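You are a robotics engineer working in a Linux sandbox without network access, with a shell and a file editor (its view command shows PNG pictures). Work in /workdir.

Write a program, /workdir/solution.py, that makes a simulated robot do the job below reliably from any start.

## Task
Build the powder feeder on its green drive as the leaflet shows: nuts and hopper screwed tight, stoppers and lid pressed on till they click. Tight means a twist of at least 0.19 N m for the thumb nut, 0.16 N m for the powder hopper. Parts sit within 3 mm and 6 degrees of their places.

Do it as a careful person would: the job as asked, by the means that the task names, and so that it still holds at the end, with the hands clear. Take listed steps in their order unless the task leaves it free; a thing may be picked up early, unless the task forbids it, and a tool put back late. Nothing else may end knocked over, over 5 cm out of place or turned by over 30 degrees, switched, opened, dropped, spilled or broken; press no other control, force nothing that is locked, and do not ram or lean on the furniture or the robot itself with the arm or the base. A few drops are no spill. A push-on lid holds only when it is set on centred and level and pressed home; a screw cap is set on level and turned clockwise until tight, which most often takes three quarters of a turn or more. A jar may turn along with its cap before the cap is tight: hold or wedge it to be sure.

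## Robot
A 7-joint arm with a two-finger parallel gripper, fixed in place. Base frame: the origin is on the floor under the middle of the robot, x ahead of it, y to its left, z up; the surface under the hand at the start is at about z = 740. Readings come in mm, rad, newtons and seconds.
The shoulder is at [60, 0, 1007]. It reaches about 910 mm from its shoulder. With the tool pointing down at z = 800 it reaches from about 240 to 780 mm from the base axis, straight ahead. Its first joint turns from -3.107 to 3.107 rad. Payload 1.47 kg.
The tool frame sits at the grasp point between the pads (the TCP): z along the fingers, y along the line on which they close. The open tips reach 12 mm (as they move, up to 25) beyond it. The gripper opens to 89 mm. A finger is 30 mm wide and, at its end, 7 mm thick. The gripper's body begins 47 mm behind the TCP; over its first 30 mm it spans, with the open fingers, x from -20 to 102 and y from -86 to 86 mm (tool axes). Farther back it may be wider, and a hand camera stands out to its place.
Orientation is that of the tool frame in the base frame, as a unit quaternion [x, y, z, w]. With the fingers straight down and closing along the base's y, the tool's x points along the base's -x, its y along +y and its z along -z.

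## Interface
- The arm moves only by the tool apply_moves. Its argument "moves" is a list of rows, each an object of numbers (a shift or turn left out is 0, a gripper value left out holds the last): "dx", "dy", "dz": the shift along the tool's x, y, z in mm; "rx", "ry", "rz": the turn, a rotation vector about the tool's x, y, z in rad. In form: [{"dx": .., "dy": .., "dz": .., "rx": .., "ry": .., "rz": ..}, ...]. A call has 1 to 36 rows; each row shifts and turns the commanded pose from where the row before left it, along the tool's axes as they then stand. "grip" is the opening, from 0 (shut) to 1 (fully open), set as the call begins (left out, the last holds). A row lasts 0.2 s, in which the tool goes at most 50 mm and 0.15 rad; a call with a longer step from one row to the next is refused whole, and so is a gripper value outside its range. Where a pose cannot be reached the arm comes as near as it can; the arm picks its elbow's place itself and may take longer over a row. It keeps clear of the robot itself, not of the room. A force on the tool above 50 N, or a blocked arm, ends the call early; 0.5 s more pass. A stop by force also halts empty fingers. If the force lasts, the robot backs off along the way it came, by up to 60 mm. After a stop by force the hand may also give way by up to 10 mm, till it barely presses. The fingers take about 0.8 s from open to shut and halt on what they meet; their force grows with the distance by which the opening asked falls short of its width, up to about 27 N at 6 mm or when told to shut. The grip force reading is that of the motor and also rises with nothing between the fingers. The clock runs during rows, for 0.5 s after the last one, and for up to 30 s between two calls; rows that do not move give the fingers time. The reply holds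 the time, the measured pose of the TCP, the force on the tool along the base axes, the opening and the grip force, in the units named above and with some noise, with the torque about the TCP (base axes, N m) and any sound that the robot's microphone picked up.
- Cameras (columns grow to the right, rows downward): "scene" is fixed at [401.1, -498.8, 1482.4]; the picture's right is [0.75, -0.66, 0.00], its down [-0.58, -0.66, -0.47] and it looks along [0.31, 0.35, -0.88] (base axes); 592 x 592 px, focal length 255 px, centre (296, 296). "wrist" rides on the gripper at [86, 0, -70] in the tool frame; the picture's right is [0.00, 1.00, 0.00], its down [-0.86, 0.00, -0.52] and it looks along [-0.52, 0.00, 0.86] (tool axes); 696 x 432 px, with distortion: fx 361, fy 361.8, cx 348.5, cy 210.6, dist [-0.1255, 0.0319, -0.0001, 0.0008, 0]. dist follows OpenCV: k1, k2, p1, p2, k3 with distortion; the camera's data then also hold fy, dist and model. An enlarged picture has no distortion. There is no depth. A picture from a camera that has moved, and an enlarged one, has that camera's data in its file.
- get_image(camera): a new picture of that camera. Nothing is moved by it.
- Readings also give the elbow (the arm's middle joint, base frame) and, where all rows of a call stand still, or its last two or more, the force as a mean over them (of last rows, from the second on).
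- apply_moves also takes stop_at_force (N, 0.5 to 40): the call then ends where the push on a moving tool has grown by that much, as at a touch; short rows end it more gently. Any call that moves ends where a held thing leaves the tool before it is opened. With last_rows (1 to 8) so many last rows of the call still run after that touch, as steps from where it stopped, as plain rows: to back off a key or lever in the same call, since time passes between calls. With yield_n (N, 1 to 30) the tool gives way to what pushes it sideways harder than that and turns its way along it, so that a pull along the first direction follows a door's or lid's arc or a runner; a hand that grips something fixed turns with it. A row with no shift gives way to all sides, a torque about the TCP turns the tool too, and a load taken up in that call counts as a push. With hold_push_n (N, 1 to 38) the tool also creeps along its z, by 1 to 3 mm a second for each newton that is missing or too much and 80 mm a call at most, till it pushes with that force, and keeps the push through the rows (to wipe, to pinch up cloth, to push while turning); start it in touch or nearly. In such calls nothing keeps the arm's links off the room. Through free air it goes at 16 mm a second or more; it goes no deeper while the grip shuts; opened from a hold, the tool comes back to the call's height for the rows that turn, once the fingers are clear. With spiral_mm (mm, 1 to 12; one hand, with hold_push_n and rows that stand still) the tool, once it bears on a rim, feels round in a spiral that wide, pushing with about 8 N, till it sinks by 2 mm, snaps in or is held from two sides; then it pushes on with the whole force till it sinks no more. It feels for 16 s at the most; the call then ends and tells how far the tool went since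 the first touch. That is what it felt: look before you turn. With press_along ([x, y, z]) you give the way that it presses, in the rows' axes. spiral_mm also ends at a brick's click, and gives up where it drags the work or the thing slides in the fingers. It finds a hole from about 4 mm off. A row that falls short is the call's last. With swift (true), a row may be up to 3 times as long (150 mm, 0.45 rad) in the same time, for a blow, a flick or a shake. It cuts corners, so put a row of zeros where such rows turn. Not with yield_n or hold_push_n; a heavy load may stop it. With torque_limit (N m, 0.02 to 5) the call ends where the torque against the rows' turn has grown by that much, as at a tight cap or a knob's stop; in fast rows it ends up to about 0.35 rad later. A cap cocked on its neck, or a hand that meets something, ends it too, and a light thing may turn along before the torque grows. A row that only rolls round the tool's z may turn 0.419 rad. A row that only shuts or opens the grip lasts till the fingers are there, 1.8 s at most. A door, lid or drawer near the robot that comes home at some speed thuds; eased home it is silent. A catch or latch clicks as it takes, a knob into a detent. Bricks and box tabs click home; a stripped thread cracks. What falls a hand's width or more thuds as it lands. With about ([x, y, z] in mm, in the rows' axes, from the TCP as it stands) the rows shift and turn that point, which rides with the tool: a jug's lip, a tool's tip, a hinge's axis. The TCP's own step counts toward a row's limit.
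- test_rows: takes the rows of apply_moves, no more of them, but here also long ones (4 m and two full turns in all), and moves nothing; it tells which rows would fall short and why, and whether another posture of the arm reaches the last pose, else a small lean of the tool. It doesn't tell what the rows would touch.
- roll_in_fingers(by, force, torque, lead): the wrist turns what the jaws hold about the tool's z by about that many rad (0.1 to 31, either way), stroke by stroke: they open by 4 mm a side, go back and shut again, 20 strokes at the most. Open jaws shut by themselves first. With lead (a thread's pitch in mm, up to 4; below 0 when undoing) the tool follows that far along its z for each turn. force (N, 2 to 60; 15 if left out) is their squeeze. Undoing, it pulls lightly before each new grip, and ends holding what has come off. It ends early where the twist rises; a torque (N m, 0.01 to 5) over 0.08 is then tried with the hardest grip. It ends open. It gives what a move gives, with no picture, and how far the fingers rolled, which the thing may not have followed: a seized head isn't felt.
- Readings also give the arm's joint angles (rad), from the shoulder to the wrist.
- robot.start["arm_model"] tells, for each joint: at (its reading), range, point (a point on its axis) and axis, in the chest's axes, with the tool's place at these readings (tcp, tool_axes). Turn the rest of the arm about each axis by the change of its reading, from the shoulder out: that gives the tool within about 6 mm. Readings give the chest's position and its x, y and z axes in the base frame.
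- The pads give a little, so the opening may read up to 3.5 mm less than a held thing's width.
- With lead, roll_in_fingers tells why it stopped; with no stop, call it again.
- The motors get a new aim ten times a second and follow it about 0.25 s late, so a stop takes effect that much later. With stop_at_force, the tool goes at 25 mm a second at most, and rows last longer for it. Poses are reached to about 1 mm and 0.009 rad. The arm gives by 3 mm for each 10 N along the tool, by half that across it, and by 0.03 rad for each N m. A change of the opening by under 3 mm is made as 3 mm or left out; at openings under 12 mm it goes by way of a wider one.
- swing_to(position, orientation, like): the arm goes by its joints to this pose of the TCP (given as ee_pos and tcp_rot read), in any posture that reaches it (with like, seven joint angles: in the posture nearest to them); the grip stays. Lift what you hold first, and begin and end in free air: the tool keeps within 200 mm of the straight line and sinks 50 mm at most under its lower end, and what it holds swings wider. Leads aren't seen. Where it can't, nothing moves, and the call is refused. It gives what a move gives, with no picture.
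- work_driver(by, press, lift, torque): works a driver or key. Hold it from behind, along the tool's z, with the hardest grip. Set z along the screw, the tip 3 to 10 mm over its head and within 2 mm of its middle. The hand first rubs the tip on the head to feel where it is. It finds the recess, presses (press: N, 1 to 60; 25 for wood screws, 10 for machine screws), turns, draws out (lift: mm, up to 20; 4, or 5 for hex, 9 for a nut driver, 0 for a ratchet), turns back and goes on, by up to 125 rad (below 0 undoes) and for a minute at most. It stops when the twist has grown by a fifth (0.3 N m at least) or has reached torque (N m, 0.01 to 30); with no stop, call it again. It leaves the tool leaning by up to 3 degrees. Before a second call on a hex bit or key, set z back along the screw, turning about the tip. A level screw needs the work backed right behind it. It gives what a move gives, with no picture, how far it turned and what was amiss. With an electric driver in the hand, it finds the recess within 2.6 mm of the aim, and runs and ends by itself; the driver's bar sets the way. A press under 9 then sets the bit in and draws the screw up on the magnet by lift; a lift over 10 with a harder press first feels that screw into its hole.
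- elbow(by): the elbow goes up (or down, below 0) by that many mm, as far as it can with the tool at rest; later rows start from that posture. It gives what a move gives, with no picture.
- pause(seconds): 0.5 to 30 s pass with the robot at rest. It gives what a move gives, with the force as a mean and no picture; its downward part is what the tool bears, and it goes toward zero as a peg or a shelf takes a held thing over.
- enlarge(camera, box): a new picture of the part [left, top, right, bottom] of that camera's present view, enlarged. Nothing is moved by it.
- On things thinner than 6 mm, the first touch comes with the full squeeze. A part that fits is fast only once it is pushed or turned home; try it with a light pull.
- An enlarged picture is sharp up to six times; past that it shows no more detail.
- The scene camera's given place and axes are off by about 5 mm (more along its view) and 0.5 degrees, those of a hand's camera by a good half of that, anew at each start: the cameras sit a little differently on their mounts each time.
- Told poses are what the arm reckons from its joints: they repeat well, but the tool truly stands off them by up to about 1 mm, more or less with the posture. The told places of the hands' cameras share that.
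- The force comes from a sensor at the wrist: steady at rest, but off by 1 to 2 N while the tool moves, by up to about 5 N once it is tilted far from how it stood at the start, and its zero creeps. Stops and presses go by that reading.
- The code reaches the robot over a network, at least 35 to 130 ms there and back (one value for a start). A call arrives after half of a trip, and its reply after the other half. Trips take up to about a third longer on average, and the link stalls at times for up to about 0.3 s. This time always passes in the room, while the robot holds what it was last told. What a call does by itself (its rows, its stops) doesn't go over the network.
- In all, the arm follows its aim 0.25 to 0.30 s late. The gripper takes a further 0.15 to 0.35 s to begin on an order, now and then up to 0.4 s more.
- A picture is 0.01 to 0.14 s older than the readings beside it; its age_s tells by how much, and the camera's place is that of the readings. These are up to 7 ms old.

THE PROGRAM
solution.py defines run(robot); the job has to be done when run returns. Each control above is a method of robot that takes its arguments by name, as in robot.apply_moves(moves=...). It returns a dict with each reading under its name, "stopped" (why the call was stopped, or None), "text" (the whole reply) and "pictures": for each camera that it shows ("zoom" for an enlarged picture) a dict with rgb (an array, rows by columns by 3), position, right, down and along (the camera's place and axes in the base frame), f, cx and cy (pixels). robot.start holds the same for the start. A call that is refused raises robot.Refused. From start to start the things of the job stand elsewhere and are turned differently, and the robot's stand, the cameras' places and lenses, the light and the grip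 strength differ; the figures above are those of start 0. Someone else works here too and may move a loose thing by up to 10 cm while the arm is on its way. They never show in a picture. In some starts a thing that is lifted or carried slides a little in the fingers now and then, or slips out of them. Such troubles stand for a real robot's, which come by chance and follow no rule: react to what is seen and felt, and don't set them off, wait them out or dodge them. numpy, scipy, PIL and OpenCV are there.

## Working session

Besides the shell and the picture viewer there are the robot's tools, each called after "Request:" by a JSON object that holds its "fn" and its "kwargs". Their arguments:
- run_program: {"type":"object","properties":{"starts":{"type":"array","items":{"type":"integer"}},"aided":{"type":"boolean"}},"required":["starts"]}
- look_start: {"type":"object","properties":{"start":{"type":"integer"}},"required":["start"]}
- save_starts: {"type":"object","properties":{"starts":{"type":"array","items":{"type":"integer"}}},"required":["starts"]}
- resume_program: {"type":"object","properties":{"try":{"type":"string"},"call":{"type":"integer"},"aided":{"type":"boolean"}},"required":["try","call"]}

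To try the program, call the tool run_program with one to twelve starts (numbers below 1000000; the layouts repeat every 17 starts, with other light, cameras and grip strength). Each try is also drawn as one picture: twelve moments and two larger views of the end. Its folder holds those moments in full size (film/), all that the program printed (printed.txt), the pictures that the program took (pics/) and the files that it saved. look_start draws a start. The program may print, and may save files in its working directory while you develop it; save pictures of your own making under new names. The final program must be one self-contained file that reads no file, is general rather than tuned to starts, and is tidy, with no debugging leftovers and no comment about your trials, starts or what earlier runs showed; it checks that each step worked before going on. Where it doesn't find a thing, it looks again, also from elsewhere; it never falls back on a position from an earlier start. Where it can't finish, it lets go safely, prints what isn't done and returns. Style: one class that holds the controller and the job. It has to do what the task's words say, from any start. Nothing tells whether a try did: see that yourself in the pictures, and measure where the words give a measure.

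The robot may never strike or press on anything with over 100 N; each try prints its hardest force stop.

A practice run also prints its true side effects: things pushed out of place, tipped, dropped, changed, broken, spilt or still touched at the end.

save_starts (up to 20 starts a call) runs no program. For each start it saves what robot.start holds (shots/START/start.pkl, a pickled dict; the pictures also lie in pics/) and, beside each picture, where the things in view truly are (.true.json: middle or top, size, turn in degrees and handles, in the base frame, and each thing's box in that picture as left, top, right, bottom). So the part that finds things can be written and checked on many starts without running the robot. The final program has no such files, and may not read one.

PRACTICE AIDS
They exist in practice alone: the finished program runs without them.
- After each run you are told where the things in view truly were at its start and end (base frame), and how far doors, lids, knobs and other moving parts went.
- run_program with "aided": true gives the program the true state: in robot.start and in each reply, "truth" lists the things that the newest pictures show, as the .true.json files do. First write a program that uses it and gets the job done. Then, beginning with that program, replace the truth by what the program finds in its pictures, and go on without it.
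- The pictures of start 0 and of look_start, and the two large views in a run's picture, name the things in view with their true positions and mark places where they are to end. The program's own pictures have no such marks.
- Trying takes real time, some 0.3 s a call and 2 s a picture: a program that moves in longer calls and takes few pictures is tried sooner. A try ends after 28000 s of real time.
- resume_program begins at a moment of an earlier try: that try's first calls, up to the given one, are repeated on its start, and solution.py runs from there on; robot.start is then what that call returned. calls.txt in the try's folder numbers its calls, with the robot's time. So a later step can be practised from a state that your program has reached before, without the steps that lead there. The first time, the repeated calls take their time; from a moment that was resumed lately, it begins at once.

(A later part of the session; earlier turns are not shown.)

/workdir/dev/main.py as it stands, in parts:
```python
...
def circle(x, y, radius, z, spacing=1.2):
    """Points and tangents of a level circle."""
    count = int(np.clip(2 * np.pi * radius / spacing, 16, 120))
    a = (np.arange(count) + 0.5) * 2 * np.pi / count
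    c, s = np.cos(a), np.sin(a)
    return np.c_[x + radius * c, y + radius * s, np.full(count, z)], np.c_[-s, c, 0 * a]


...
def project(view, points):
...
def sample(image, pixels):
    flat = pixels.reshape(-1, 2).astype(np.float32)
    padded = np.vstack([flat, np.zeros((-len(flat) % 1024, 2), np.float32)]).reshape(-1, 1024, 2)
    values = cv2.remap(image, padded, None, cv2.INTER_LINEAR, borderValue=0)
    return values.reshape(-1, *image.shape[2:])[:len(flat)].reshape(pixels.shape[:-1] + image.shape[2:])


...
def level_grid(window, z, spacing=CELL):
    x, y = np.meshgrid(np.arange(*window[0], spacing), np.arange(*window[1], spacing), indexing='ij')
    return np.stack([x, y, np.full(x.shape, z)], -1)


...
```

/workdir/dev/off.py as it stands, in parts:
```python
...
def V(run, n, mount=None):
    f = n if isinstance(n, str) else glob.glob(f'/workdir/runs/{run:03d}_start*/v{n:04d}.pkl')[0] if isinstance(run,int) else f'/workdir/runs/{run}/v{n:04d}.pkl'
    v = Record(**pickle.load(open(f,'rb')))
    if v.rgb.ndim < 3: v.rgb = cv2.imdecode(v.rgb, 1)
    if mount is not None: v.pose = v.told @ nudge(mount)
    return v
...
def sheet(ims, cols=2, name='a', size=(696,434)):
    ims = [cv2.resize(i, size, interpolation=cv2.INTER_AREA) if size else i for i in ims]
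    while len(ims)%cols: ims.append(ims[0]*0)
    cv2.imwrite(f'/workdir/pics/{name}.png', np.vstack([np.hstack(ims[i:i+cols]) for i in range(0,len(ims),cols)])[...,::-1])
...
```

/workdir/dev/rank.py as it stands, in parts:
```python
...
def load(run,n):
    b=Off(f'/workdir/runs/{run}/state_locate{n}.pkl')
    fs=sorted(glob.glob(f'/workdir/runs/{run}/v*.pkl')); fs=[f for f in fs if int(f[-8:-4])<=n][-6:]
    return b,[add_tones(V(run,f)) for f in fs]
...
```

```bash
cd /workdir && dev/raw 027_start142 786 822; echo ...; dev/raw 027_start142 1395 1400 | tail -3;  dev/raw 027_start142 1440 1466
```

```text
 #787 {27, 'grip': 0.34} t 2052.3 [687.7 177.8 822.8] F [ 0.8 -0.2 -0.4] gap 30.1 q3/7 2.4 -1.13 | 
 #788 {3} t 2053.5 [687.7 177.7 810.1] F [ 0.6 -0.1 -0.5] gap 30.1 q3/7 2.4 -1.11 | 
 #789 {11, 'stop_at_force': 5} t 2056.4 [687.7 177.7 787.7] F [ 0.8 -0.5 -0.7] gap 30.1 q3/7 2.4 -1.06 
 #790 {4, 'grip': 0.0} t 2058.5 [687.7 177.9 787.9] F [ 0.7 -0.6 -0.4] gap 17.9 q3/7 2.4 -1.06 | 
in hand black shoe [-0.36 0.01 0.47] [ 0.05 -1.32 -0.03] 0.61
 true [713. 167. 771.] [758. 784.] tilt 89 yaw 67.0
 #792 {6} t 2060.7 [687.3 177.6 820. ] F [ 0.6 -0.3 -1. ] gap 17.9 q3/7 2.41 -1.11 | 
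 #793 {33} t 2064.0 [665.4 96.9 909.9] F [ 0.1 0.1 -0.3] gap 17.9 q3/7 2.94 -1.76 out of reach, approached as far as the arm can: row 11 (row 11: joint 3 at its end (1 is at the shoulder); short by 3.0 mm and 0.035 rad) 
in hand black shoe [-0.02 -0.08 0.15] [-0.02 0.24 0.01] 0.72
 true [676. 84. 883.] [864. 902.] tilt 64 yaw 63.0 in tool [-1.74 -0.94 31.6 ]
place [ 611.45 -110.59 844.38] -131.9 29.06 4.5
 #795 {15} t 2066.7 [640.3 2.2 888.7] F [0.3 0.7 1.6] gap 17.9 q3/7 3.04 -1.49 out of reach, approached as far as the arm can: row 7 (row 7: joint 1, 3, 5 at its end (1 is at the shoulder); short by 17.0 mm and 0.14 rad)
 #796 {4} t 2067.5 [635.3 -16.2 888.5] F [0.4 0.7 3. ] gap 17.9 q3/7 3.03 -1.51 out of reach, approached as far as the arm can: row 1 (row 1: joint 1, 3, 5 at its end (1 is at the shoulder); short by 21.0 mm and 0.0 rad)
 #797 {4} t 2068.4 [631.5 -24.7 887.5] F [ 0.2 0.4 -0.3] gap 17.9 q3/7 3.03 -1.52 out of reach, approached as far as the arm can: row 1 (row 1: joint 1, 3, 5 at its end (1 is at the shoulder); short by 24.0 mm and 0.017 
 #798 {4} t 2069.3 [628.4 -34. 886.8] F [0.1 0.2 0. ] gap 17.9 q3/7 3.02 -1.53 out of reach, approached as far as the arm can: row 1 (row 1: joint 1, 5 at its end (1 is at the shoulder); short by 22.0 mm and 0.017 rad) |
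 #799 {36, 'stop_at_force': 5} t 2074.3 [627.3 -33.1 867.4] F [-2.6 -0.5 1.3] gap 17.9 q3/7 3.01 -1.52  | stopped in row 22: TOUCH
 #800 {26, 'stop_at_force': 5} t 2076.4 [627.2 -34.3 864.7] F [-2.8 -1.7 1.1] gap 17.9 q3/7 3.01 -1.52  | stopped in row 7: TOUCH
 #801 {23, 'stop_at_force': 5} t 2078.0 [627.1 -34.1 864.6] F [-3.2 -1.5 1.5] gap 17.9 q3/7 3.01 -1.52  | stopped in row 5: TOUCH
in hand black shoe [-0.44 0.02 0.24] [ 0.54 -2.21 -0.29] 0.66
 true [635. -37. 833.] [812. 855.] tilt 38 yaw 41.0 in tool [-2.18 -1.12 32.61]
blocked 20.22 [13.51 49.59 24.23]
 #803 {10, 'hold_push_n': 6, 'spiral_mm': 2.5, 'press_along': [-0.15, 0.21, 0.97]} t 2085.7 [617.7 -33.6 861.6] F [-1.8 -0.1 4.2] gap 17.9 q3/7 3.0 -1.52 | the tool went since the first touch: [-9.5, 0.7, -3.0] | 
 #804 {20, 'stop_at_force': 5} t 2087.2 [617.4 -33.6 861.6] F [-0.8 -0.5 1.2] gap 17.9 q3/7 3.0 -1.52  | stopped in row 4: TOUCH
short by 17.22 [ 4.28 50.01 21.36]
 #805 {5} t 2088.9 [617.9 -33.7 867.8] F [0.2 0.1 0. ] gap 17.9 q3/7 3.0 -1.53 | 
in hand black shoe [-0.29 0.02 0.11] [ 0.52 -1.93 -0.28] 0.59
 true [626. -36. 836.] [815. 858.] tilt 38 yaw 41.0 in tool [-2.54 -1.05 32.78]
place [ 611.45 -110.59 844.38] -131.9 29.06 4.5
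 #807 {9} t 2090.4 [617.9 -34.8 867.7] F [0.1 0.4 0.1] gap 17.9 q3/7 3.0 -1.52 out of reach, approached as far as the arm can: row 1 (row 1: joint 1, 3, 5 at its end (1 is at the shoulder); short by 10.0 mm and 0.122 rad
 #808 {4} t 2091.4 [616.4 -41.9 866.8] F [ 0.3 0.2 -0.1] gap 17.9 q3/7 3.0 -1.52 out of reach, approached as far as the arm can: row 1 (row 1: joint 1, 5 at its end (1 is at the shoulder); short by 19.0 mm and 0.017 rad)
 #809 {4} t 2092.3 [614.1 -51.5 867. ] F [ 0.1 0. -0.2] gap 17.9 q3/7 2.99 -1.53 out of reach, approached as far as the arm can: row 1 (row 1: joint 1, 5 at its end (1 is at the shoulder); short by 14.0 mm and 0.017 rad)
 #810 {3} t 2093.2 [613.3 -61. 866.8] F [0.3 0.1 0.1] gap 17.9 q3/7 2.98 -1.54 out of reach, approached as far as the arm can: row 1 (row 1: joint 1, 5 at its end (1 is at the shoulder); short by 33.0 mm and 0.017 rad) |
 #811 {25, 'stop_at_force': 5} t 2095.8 [613.2 -61.1 861.4] F [-0.3 0.3 1. ] gap 17.9 q3/7 2.98 -1.54  | stopped in row 10: TOUCH
 #812 {20, 'stop_at_force': 5} t 2097.6 [613.4 -60.4 860.8] F [0.1 0.2 0.5] gap 17.9 q3/7 2.97 -1.53  | stopped in row 6: TOUCH
in hand black shoe [-0.05 -0.06 -0.23] [ 0.38 0.24 -0.22] 0.7
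 true [621. -65. 830.] [809. 851.] tilt 42 yaw 38.0 in tool [-1.14 -0.7 32.03]
blocked 16.42 [ 0.01 22.2 20.82]
 #814 {10, 'hold_push_n': 6, 'spiral_mm': 2.5, 'press_along': [-0.17, 0.22, 0.96]} t 2108.1 [609.5 -56.5 851.8] F [0. 0.5 0.9] gap 17.6 q3/7 2.95 -1.51 | the tool went since the first touch: [-4.0, 3.9, -8.6] |  | stoppe
 #815 {10, 'stop_at_force': 5} t 2110.0 [609.8 -56.6 851.3] F [0.2 0.2 0.1] gap 17.6 q3/7 2.95 -1.51  | stopped in row 6: TOUCH
short by 6.92 [-2.38 25.22 11.86]
 #816 {8} t 2112.3 [610. -56.2 867.8] F [0.2 0.1 0. ] gap 17.6 q3/7 2.95 -1.52 | 
in hand black shoe [ 1.24 0.07 -3.41] [ 0.43 15.83 -0.32] 0.47
 true [617. -64. 842.] [824. 861.] tilt 67 yaw 25.0 in tool [ 2.44 -0.5 27.74]
SLID
MISHAP the hand cannot bring the black shoe to its place with this grip
 #818 {26} t 2118.0 [420.5 243.2 866. ] F [ 0.7 -0.1 -0.2] gap 17.6 q3/7 2.62 -0.83 the wrist leant on something, up to 30 N |  | stopped in row 22: the arm was blocked
 #819 {5} t 2119.7 [420.6 243.1 866.1] F [ 0.7 -0.1 -0.2] gap 17.6 q3/7 2.62 -0.83 | 
MISHAP the way was blocked
 #820 {7} t 2120.8 [421.3 244. 846.4] F [ 0.8 -0.2 -0.2] gap 17.6 q3/7 2.61 -0.77 the wrist leant on something, up to 29 N |  | stopped in row 3: the arm was blocked
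 #821 {5} t 2122.5 [421.4 243.5 846.6] F [ 0.8 0. -0.2] gap 17.6 q3/7 2.61 -0.77 | 
MISHAP the way was blocked
 #822 {7} t 2124.6 [420.1 245.2 792. ] F [ 0.7 -0.2 -0.2] gap 17.6 q3/7 2.56 -0.58 | 
in hand black shoe [-2.98 -0.1 4.37] [-0.16 10.18 0.19] 0.6
 true [441. 240. 774.] [759. 789.] tilt 100 yaw 59.0 in tool [ 2.29 -1.15 27.95]
SLID
...
grasp [607.66 180.15 794.84] -51.8 0.0 0.0 0
 #1399 {7, 'grip': 0.29} t 3071.1 [589.8 166.7 867.9] F [0.6 0.2 0.4] gap 25.6 q3/7 3.04 -2.16 out of reach, approached as far as the arm can: row 2 (row 2: joint 3, 5 at its end (1 is at the shoulder); short by 17.0 mm 
 #1400 {6} t 3072.2 [593.4 169.6 853.8] F [0.6 0.4 0.4] gap 25.6 q3/7 3.04 -2.09 out of reach, approached as far as the arm can: row 2 (row 2: joint 3, 5 at its end (1 is at the shoulder); short by 16.0 mm and 0.105 rad)
 #1440 {16, 'grip': 1.0} t 3140.3 [503.3 -25.7 936.8] F [0.6 0.2 0.2] gap 89.0 q3/7 3.0 -2.92 out of reach, approached as far as the arm can: row 4 (row 4: joint 1, 3, 5 at its end (1 is at the shoulder); short by 41.0 m
first powder hopper [ 662. -434. 740.] 0.0
MISHAP the powder hopper is not where it was seen
 #1442 {4, 'grip': 1.0} t 3141.9 [503.3 -25.7 936.9] F [0.6 0.2 0.4] gap 89.0 q3/7 3.0 -2.92 | 
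 #1443 {4} t 3143.4 [503. -25.5 987.3] F [0.4 0.2 0.4] gap 89.0 q3/7 3.0 -2.93 
 #1444 elbow {'by': 150} t 3144.4 [503. -25.4 987. ] F [0.4 0.1 0.5] gap 89.0 q3/7 3.0 -2.93 out of reach, approached as far as the arm can: row 1 | 
 #1445 {9, 'grip': 1.0} t 3146.2 [ 637.6 58.3 1046. ] F [1. 0.4 0.3] gap 89.0 q3/7 3.04 -3.01 out of reach, approached as far as the arm can: row 5 (row 5: joint 3, 5 at its end (1 is at the shoulder); short by 30.0 mm a
 #1447 {9, 'grip': 1.0} t 3147.4 [ 646.7 3.1 1051.7] F [ 0.8 -0.1 0.3] gap 89.0 q3/7 3.04 -3.03 out of reach, approached as far as the arm can: row 2 (row 2: joint 1, 3, 5 at its end (1 is at the shoulder); short by 20.0
 #1449 {14, 'grip': 1.0} t 3148.8 [ 635.3 -42.9 1054.5] F [0.9 0.3 0.2] gap 89.0 q3/7 2.99 -3.02 out of reach, approached as far as the arm can: row 2 (row 2: joint 1, 5 at its end (1 is at the shoulder); short by 26.0 m
 #1451 {12, 'grip': 1.0} t 3150.9 [ 597.3 -93.9 1056.9] F [1. 0.2 0.3] gap 89.0 q3/7 2.91 -2.98 out of reach, approached as far as the arm can: row 2 (row 2: joint 1, 5 at its end (1 is at the shoulder); short by 11.0 mm
 #1453 {5, 'grip': 1.0} t 3152.1 [ 588.1 -96.7 1058.6] F [0.9 0.1 0.2] gap 89.0 q3/7 2.9 -2.99 out of reach, approached as far as the arm can: row 1 (row 1: joint 1, 5 at its end (1 is at the shoulder); short by 20.0 mm 
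 #1455 {9, 'grip': 1.0} t 3154.7 [ 557.5 48.1 1065.6] F [0.7 0. 0.5] gap 89.0 q3/7 3.03 -3.07 out of reach, approached as far as the arm can: row 5 (row 5: joint 3, 5, 7 at its end (1 is at the shoulder); short by 22.0 m
LOCATE v1456 upset ['powder hopper']
PICK powder hopper
 #1457 {14, 'grip': 1.0} t 3164.1 [ 561.4 13.8 1055.1] F [0.9 0.3 0.3] gap 89.0 q3/7 2.97 -3.08 out of reach, approached as far as the arm can: row 2 (row 2: joint 3, 5, 7 at its end (1 is at the shoulder); short by 41.0
 #1459 {23, 'grip': 1.0} t 3167.1 [ 614.2 -146. 995.9] F [0.6 0.4 0.2] gap 89.0 q3/7 2.74 -2.45 out of reach, approached as far as the arm can: row 10 (row 10: joint 1, 5 at its end (1 is at the shoulder); short by 19.0 
 #1461 {19, 'grip': 1.0} t 3168.1 [ 613.5 -148.7 995.6] F [0.4 0.4 0.5] gap 89.0 q3/7 2.75 -2.48 out of reach, approached as far as the arm can: row 1 (row 1: joint 1, 5 at its end (1 is at the shoulder); short by 16.0 m
inspect powder hopper [ 661.09 -428.51 794.64] 2.56 24.93 0.43
 true [ 664. -437. 788.] [740. 836.] tilt 0 yaw -119.0
grasp [ 662.36 -427.06 844.3 ] -34.86 12.2 0.0 0
 #1463 {11, 'grip': 0.79} t 3179.0 [ 613.8 -150.6 994.5] F [0.7 0.5 0.4] gap 69.4 q3/7 2.75 -2.48 out of reach, approached as far as the arm can: row 1 (row 1: joint 1, 5 at its end (1 is at the shoulder); short by 35.0 
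 #1464 {18} t 3179.9 [ 613. -153.4 992.2] F [0.7 0.2 0.3] gap 69.4 q3/7 2.75 -2.49 out of reach, approached as far as the arm can: row 1 (row 1: joint 1, 5 at its end (1 is at the shoulder); short by 16.0 mm and 0.017 ra
 #1465 {7} t 3180.8 [ 613.1 -157.6 992.5] F [0.6 0.5 0.3] gap 69.4 q3/7 2.75 -2.5 out of reach, approached as far as the arm can: row 1 (row 1: joint 1, 5 at its end (1 is at the shoulder); short by 35.0 mm and 0.0 rad) 
 #1466 {7} t 3181.6 [ 612.4 -160.8 992. ] F [0.6 0.4 0.3] gap 69.4 q3/7 2.74 -2.49 out of reach, approached as far as the arm can: row 1 (row 1: joint 1, 5 at its end (1 is at the shoulder); short by 35.0 mm and 0.0 rad)
```

```bash
cd /workdir && cat > /tmp/b.py <<'E'
from rank import *
b,views=load('027_start142',60)
g=level_grid(((560,760),(-200,120)),742,0.5); ims=[]
for v in (views[4],views[5],views[1]):
    im=sample(v.rgb,project(v,g)); im=np.clip(im*1.5,0,255).astype(np.uint8).copy()
    for p in np.vstack([b.tray,b.pegs]):
        cv2.circle(im,(int((p[1]+200)*2),int((p[0]-560)*2)),1,(255,255,0) if p[2]<765 else (255,0,0),-1)
    for y in range(-200,120,20): cv2.putText(im,str(y),((y+200)*2,12),0,.35,(255,255,255)); cv2.line(im,((y+200)*2,14),((y+200)*2,22),(255,255,255))
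    for x in range(580,760,20): cv2.putText(im,str(x),(10,(x-560)*2),0,.35,(255,255,255)); cv2.line(im,(0,(x-560)*2),(8,(x-560)*2),(255,255,255))
    ims.append(im)
ims.append(V('027_start142',86).rgb)
sheet(ims,2,size=(640,400))
E
dev/py /tmp/b.py; dev/raw 027_start142 84 97
```

```text
 #85 {17, 'grip': 1.0} t 232.2 [684.1 47.2 826.1] F [-0.3 0. 0.1] gap 89.0 q3/7 -0.47 1.14 | 
 #87 {25, 'grip': 1.0} t 238.1 [682.9 -4. 826.9] F [-0.1 0.1 0.2] gap 89.0 q3/7 -0.03 -1.36 | 
inspect white thrust washer [689.57 19.9 742.24] 0.65 41.59 0.58
 true [689. 19. 742.] [740. 744.] tilt 180 yaw -107.0
 #89 {15, 'grip': 0.5} t 248.6 [632. 18.9 870.8] F [0. 0. 0.2] gap 44.2 q3/7 -0.29 -0.1 | 
first white thrust washer [689.39 19.65 740.68] 0.83
 #91 {18} t 254.5 [689.9 19.5 786.6] F [-0.1 -0.1 -0.1] gap 44.2 q3/7 -0.48 1.33 | 
second white thrust washer [689.54 19.48 740.38] [689.44 19.62 740.25] 0.14 0.16 0.15
 true [689. 19. 742.] [740. 744.] tilt 180 yaw -107.0
grasp [689.39 19.65 765.26] -88.22 0.0 4.5 0
 #93 {4, 'grip': 0.5} t 257.4 [689.9 19.5 786.7] F [-0.2 -0.2 0. ] gap 44.2 q3/7 -0.48 1.33 | 
 #94 {3} t 258.7 [689.4 19.6 773.3] F [-0.2 -0.2 0.1] gap 44.2 q3/7 -0.47 1.33 | 
 #95 {6, 'stop_at_force': 5} t 260.4 [690.1 19.9 767.5] F [ 1.4 -0.1 -0.7] gap 44.2 q3/7 -0.47 1.33  | stopped in row 5: TOUCH
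 #96 {2} t 261.4 [689.1 19.6 769.8] F [-0.1 -0.1 0. ] gap 44.2 q3/7 -0.47 1.33 
 #97 {4, 'grip': 0.0} t 263.5 [689.1 19.7 769.8] F [-0.1 0. -0.1] gap 0.0 q3/7 -0.47 1.33 | 
MISHAP the fingers missed the white thrust washer
```

View /workdir/pics/a.png

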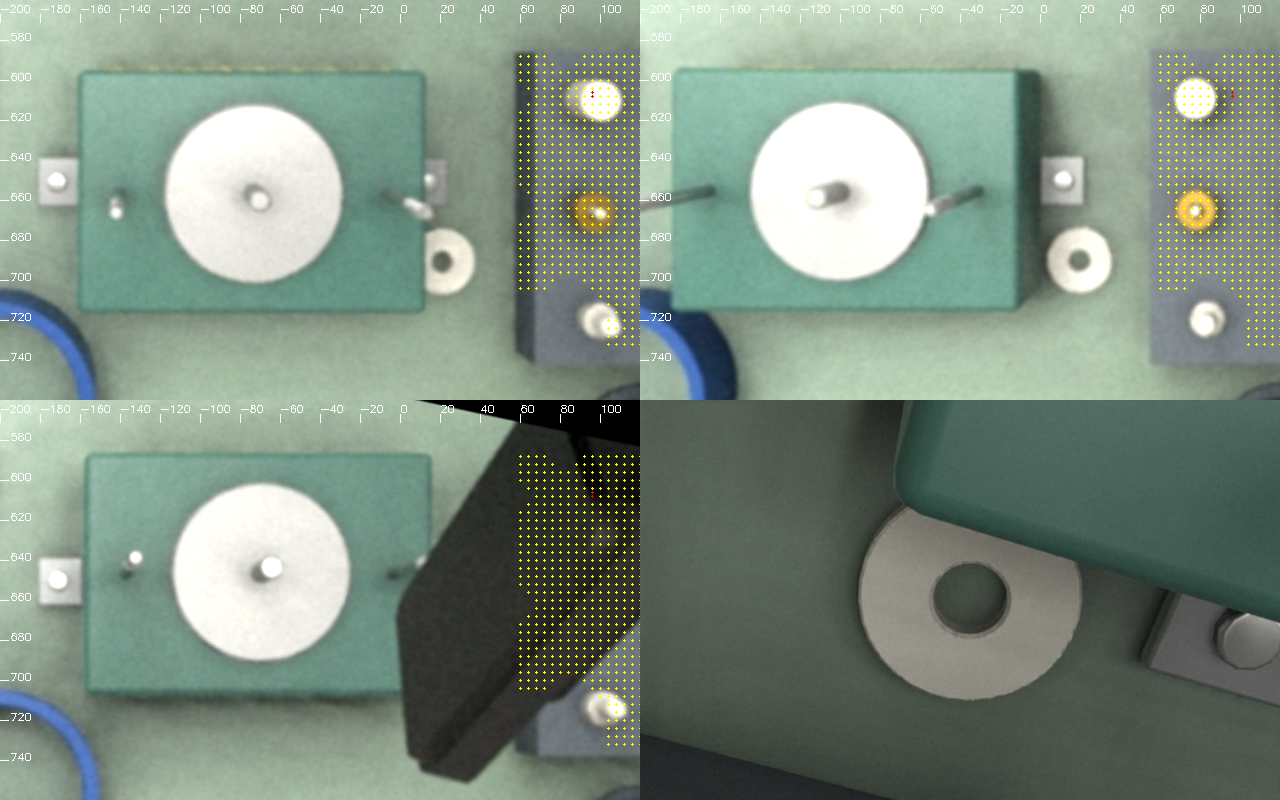

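```bash
cd /workdir && wc -l dev/*.py
```

```text
    91 dev/base.py
    34 dev/det.py
     9 dev/ed.py
     6 dev/exp.py
    30 dev/exp_drop.py
    31 dev/inhand.py
    20 dev/insp.py
    30 dev/kin.py
    11 dev/last.py
  1521 dev/main.py
  1296 dev/main_v1.py
    28 dev/off.py
    32 dev/plan.py
    31 dev/rank.py
    50 dev/tune.py
    89 dev/vis.py
    97 dev/wrap.py
  3406 total
```

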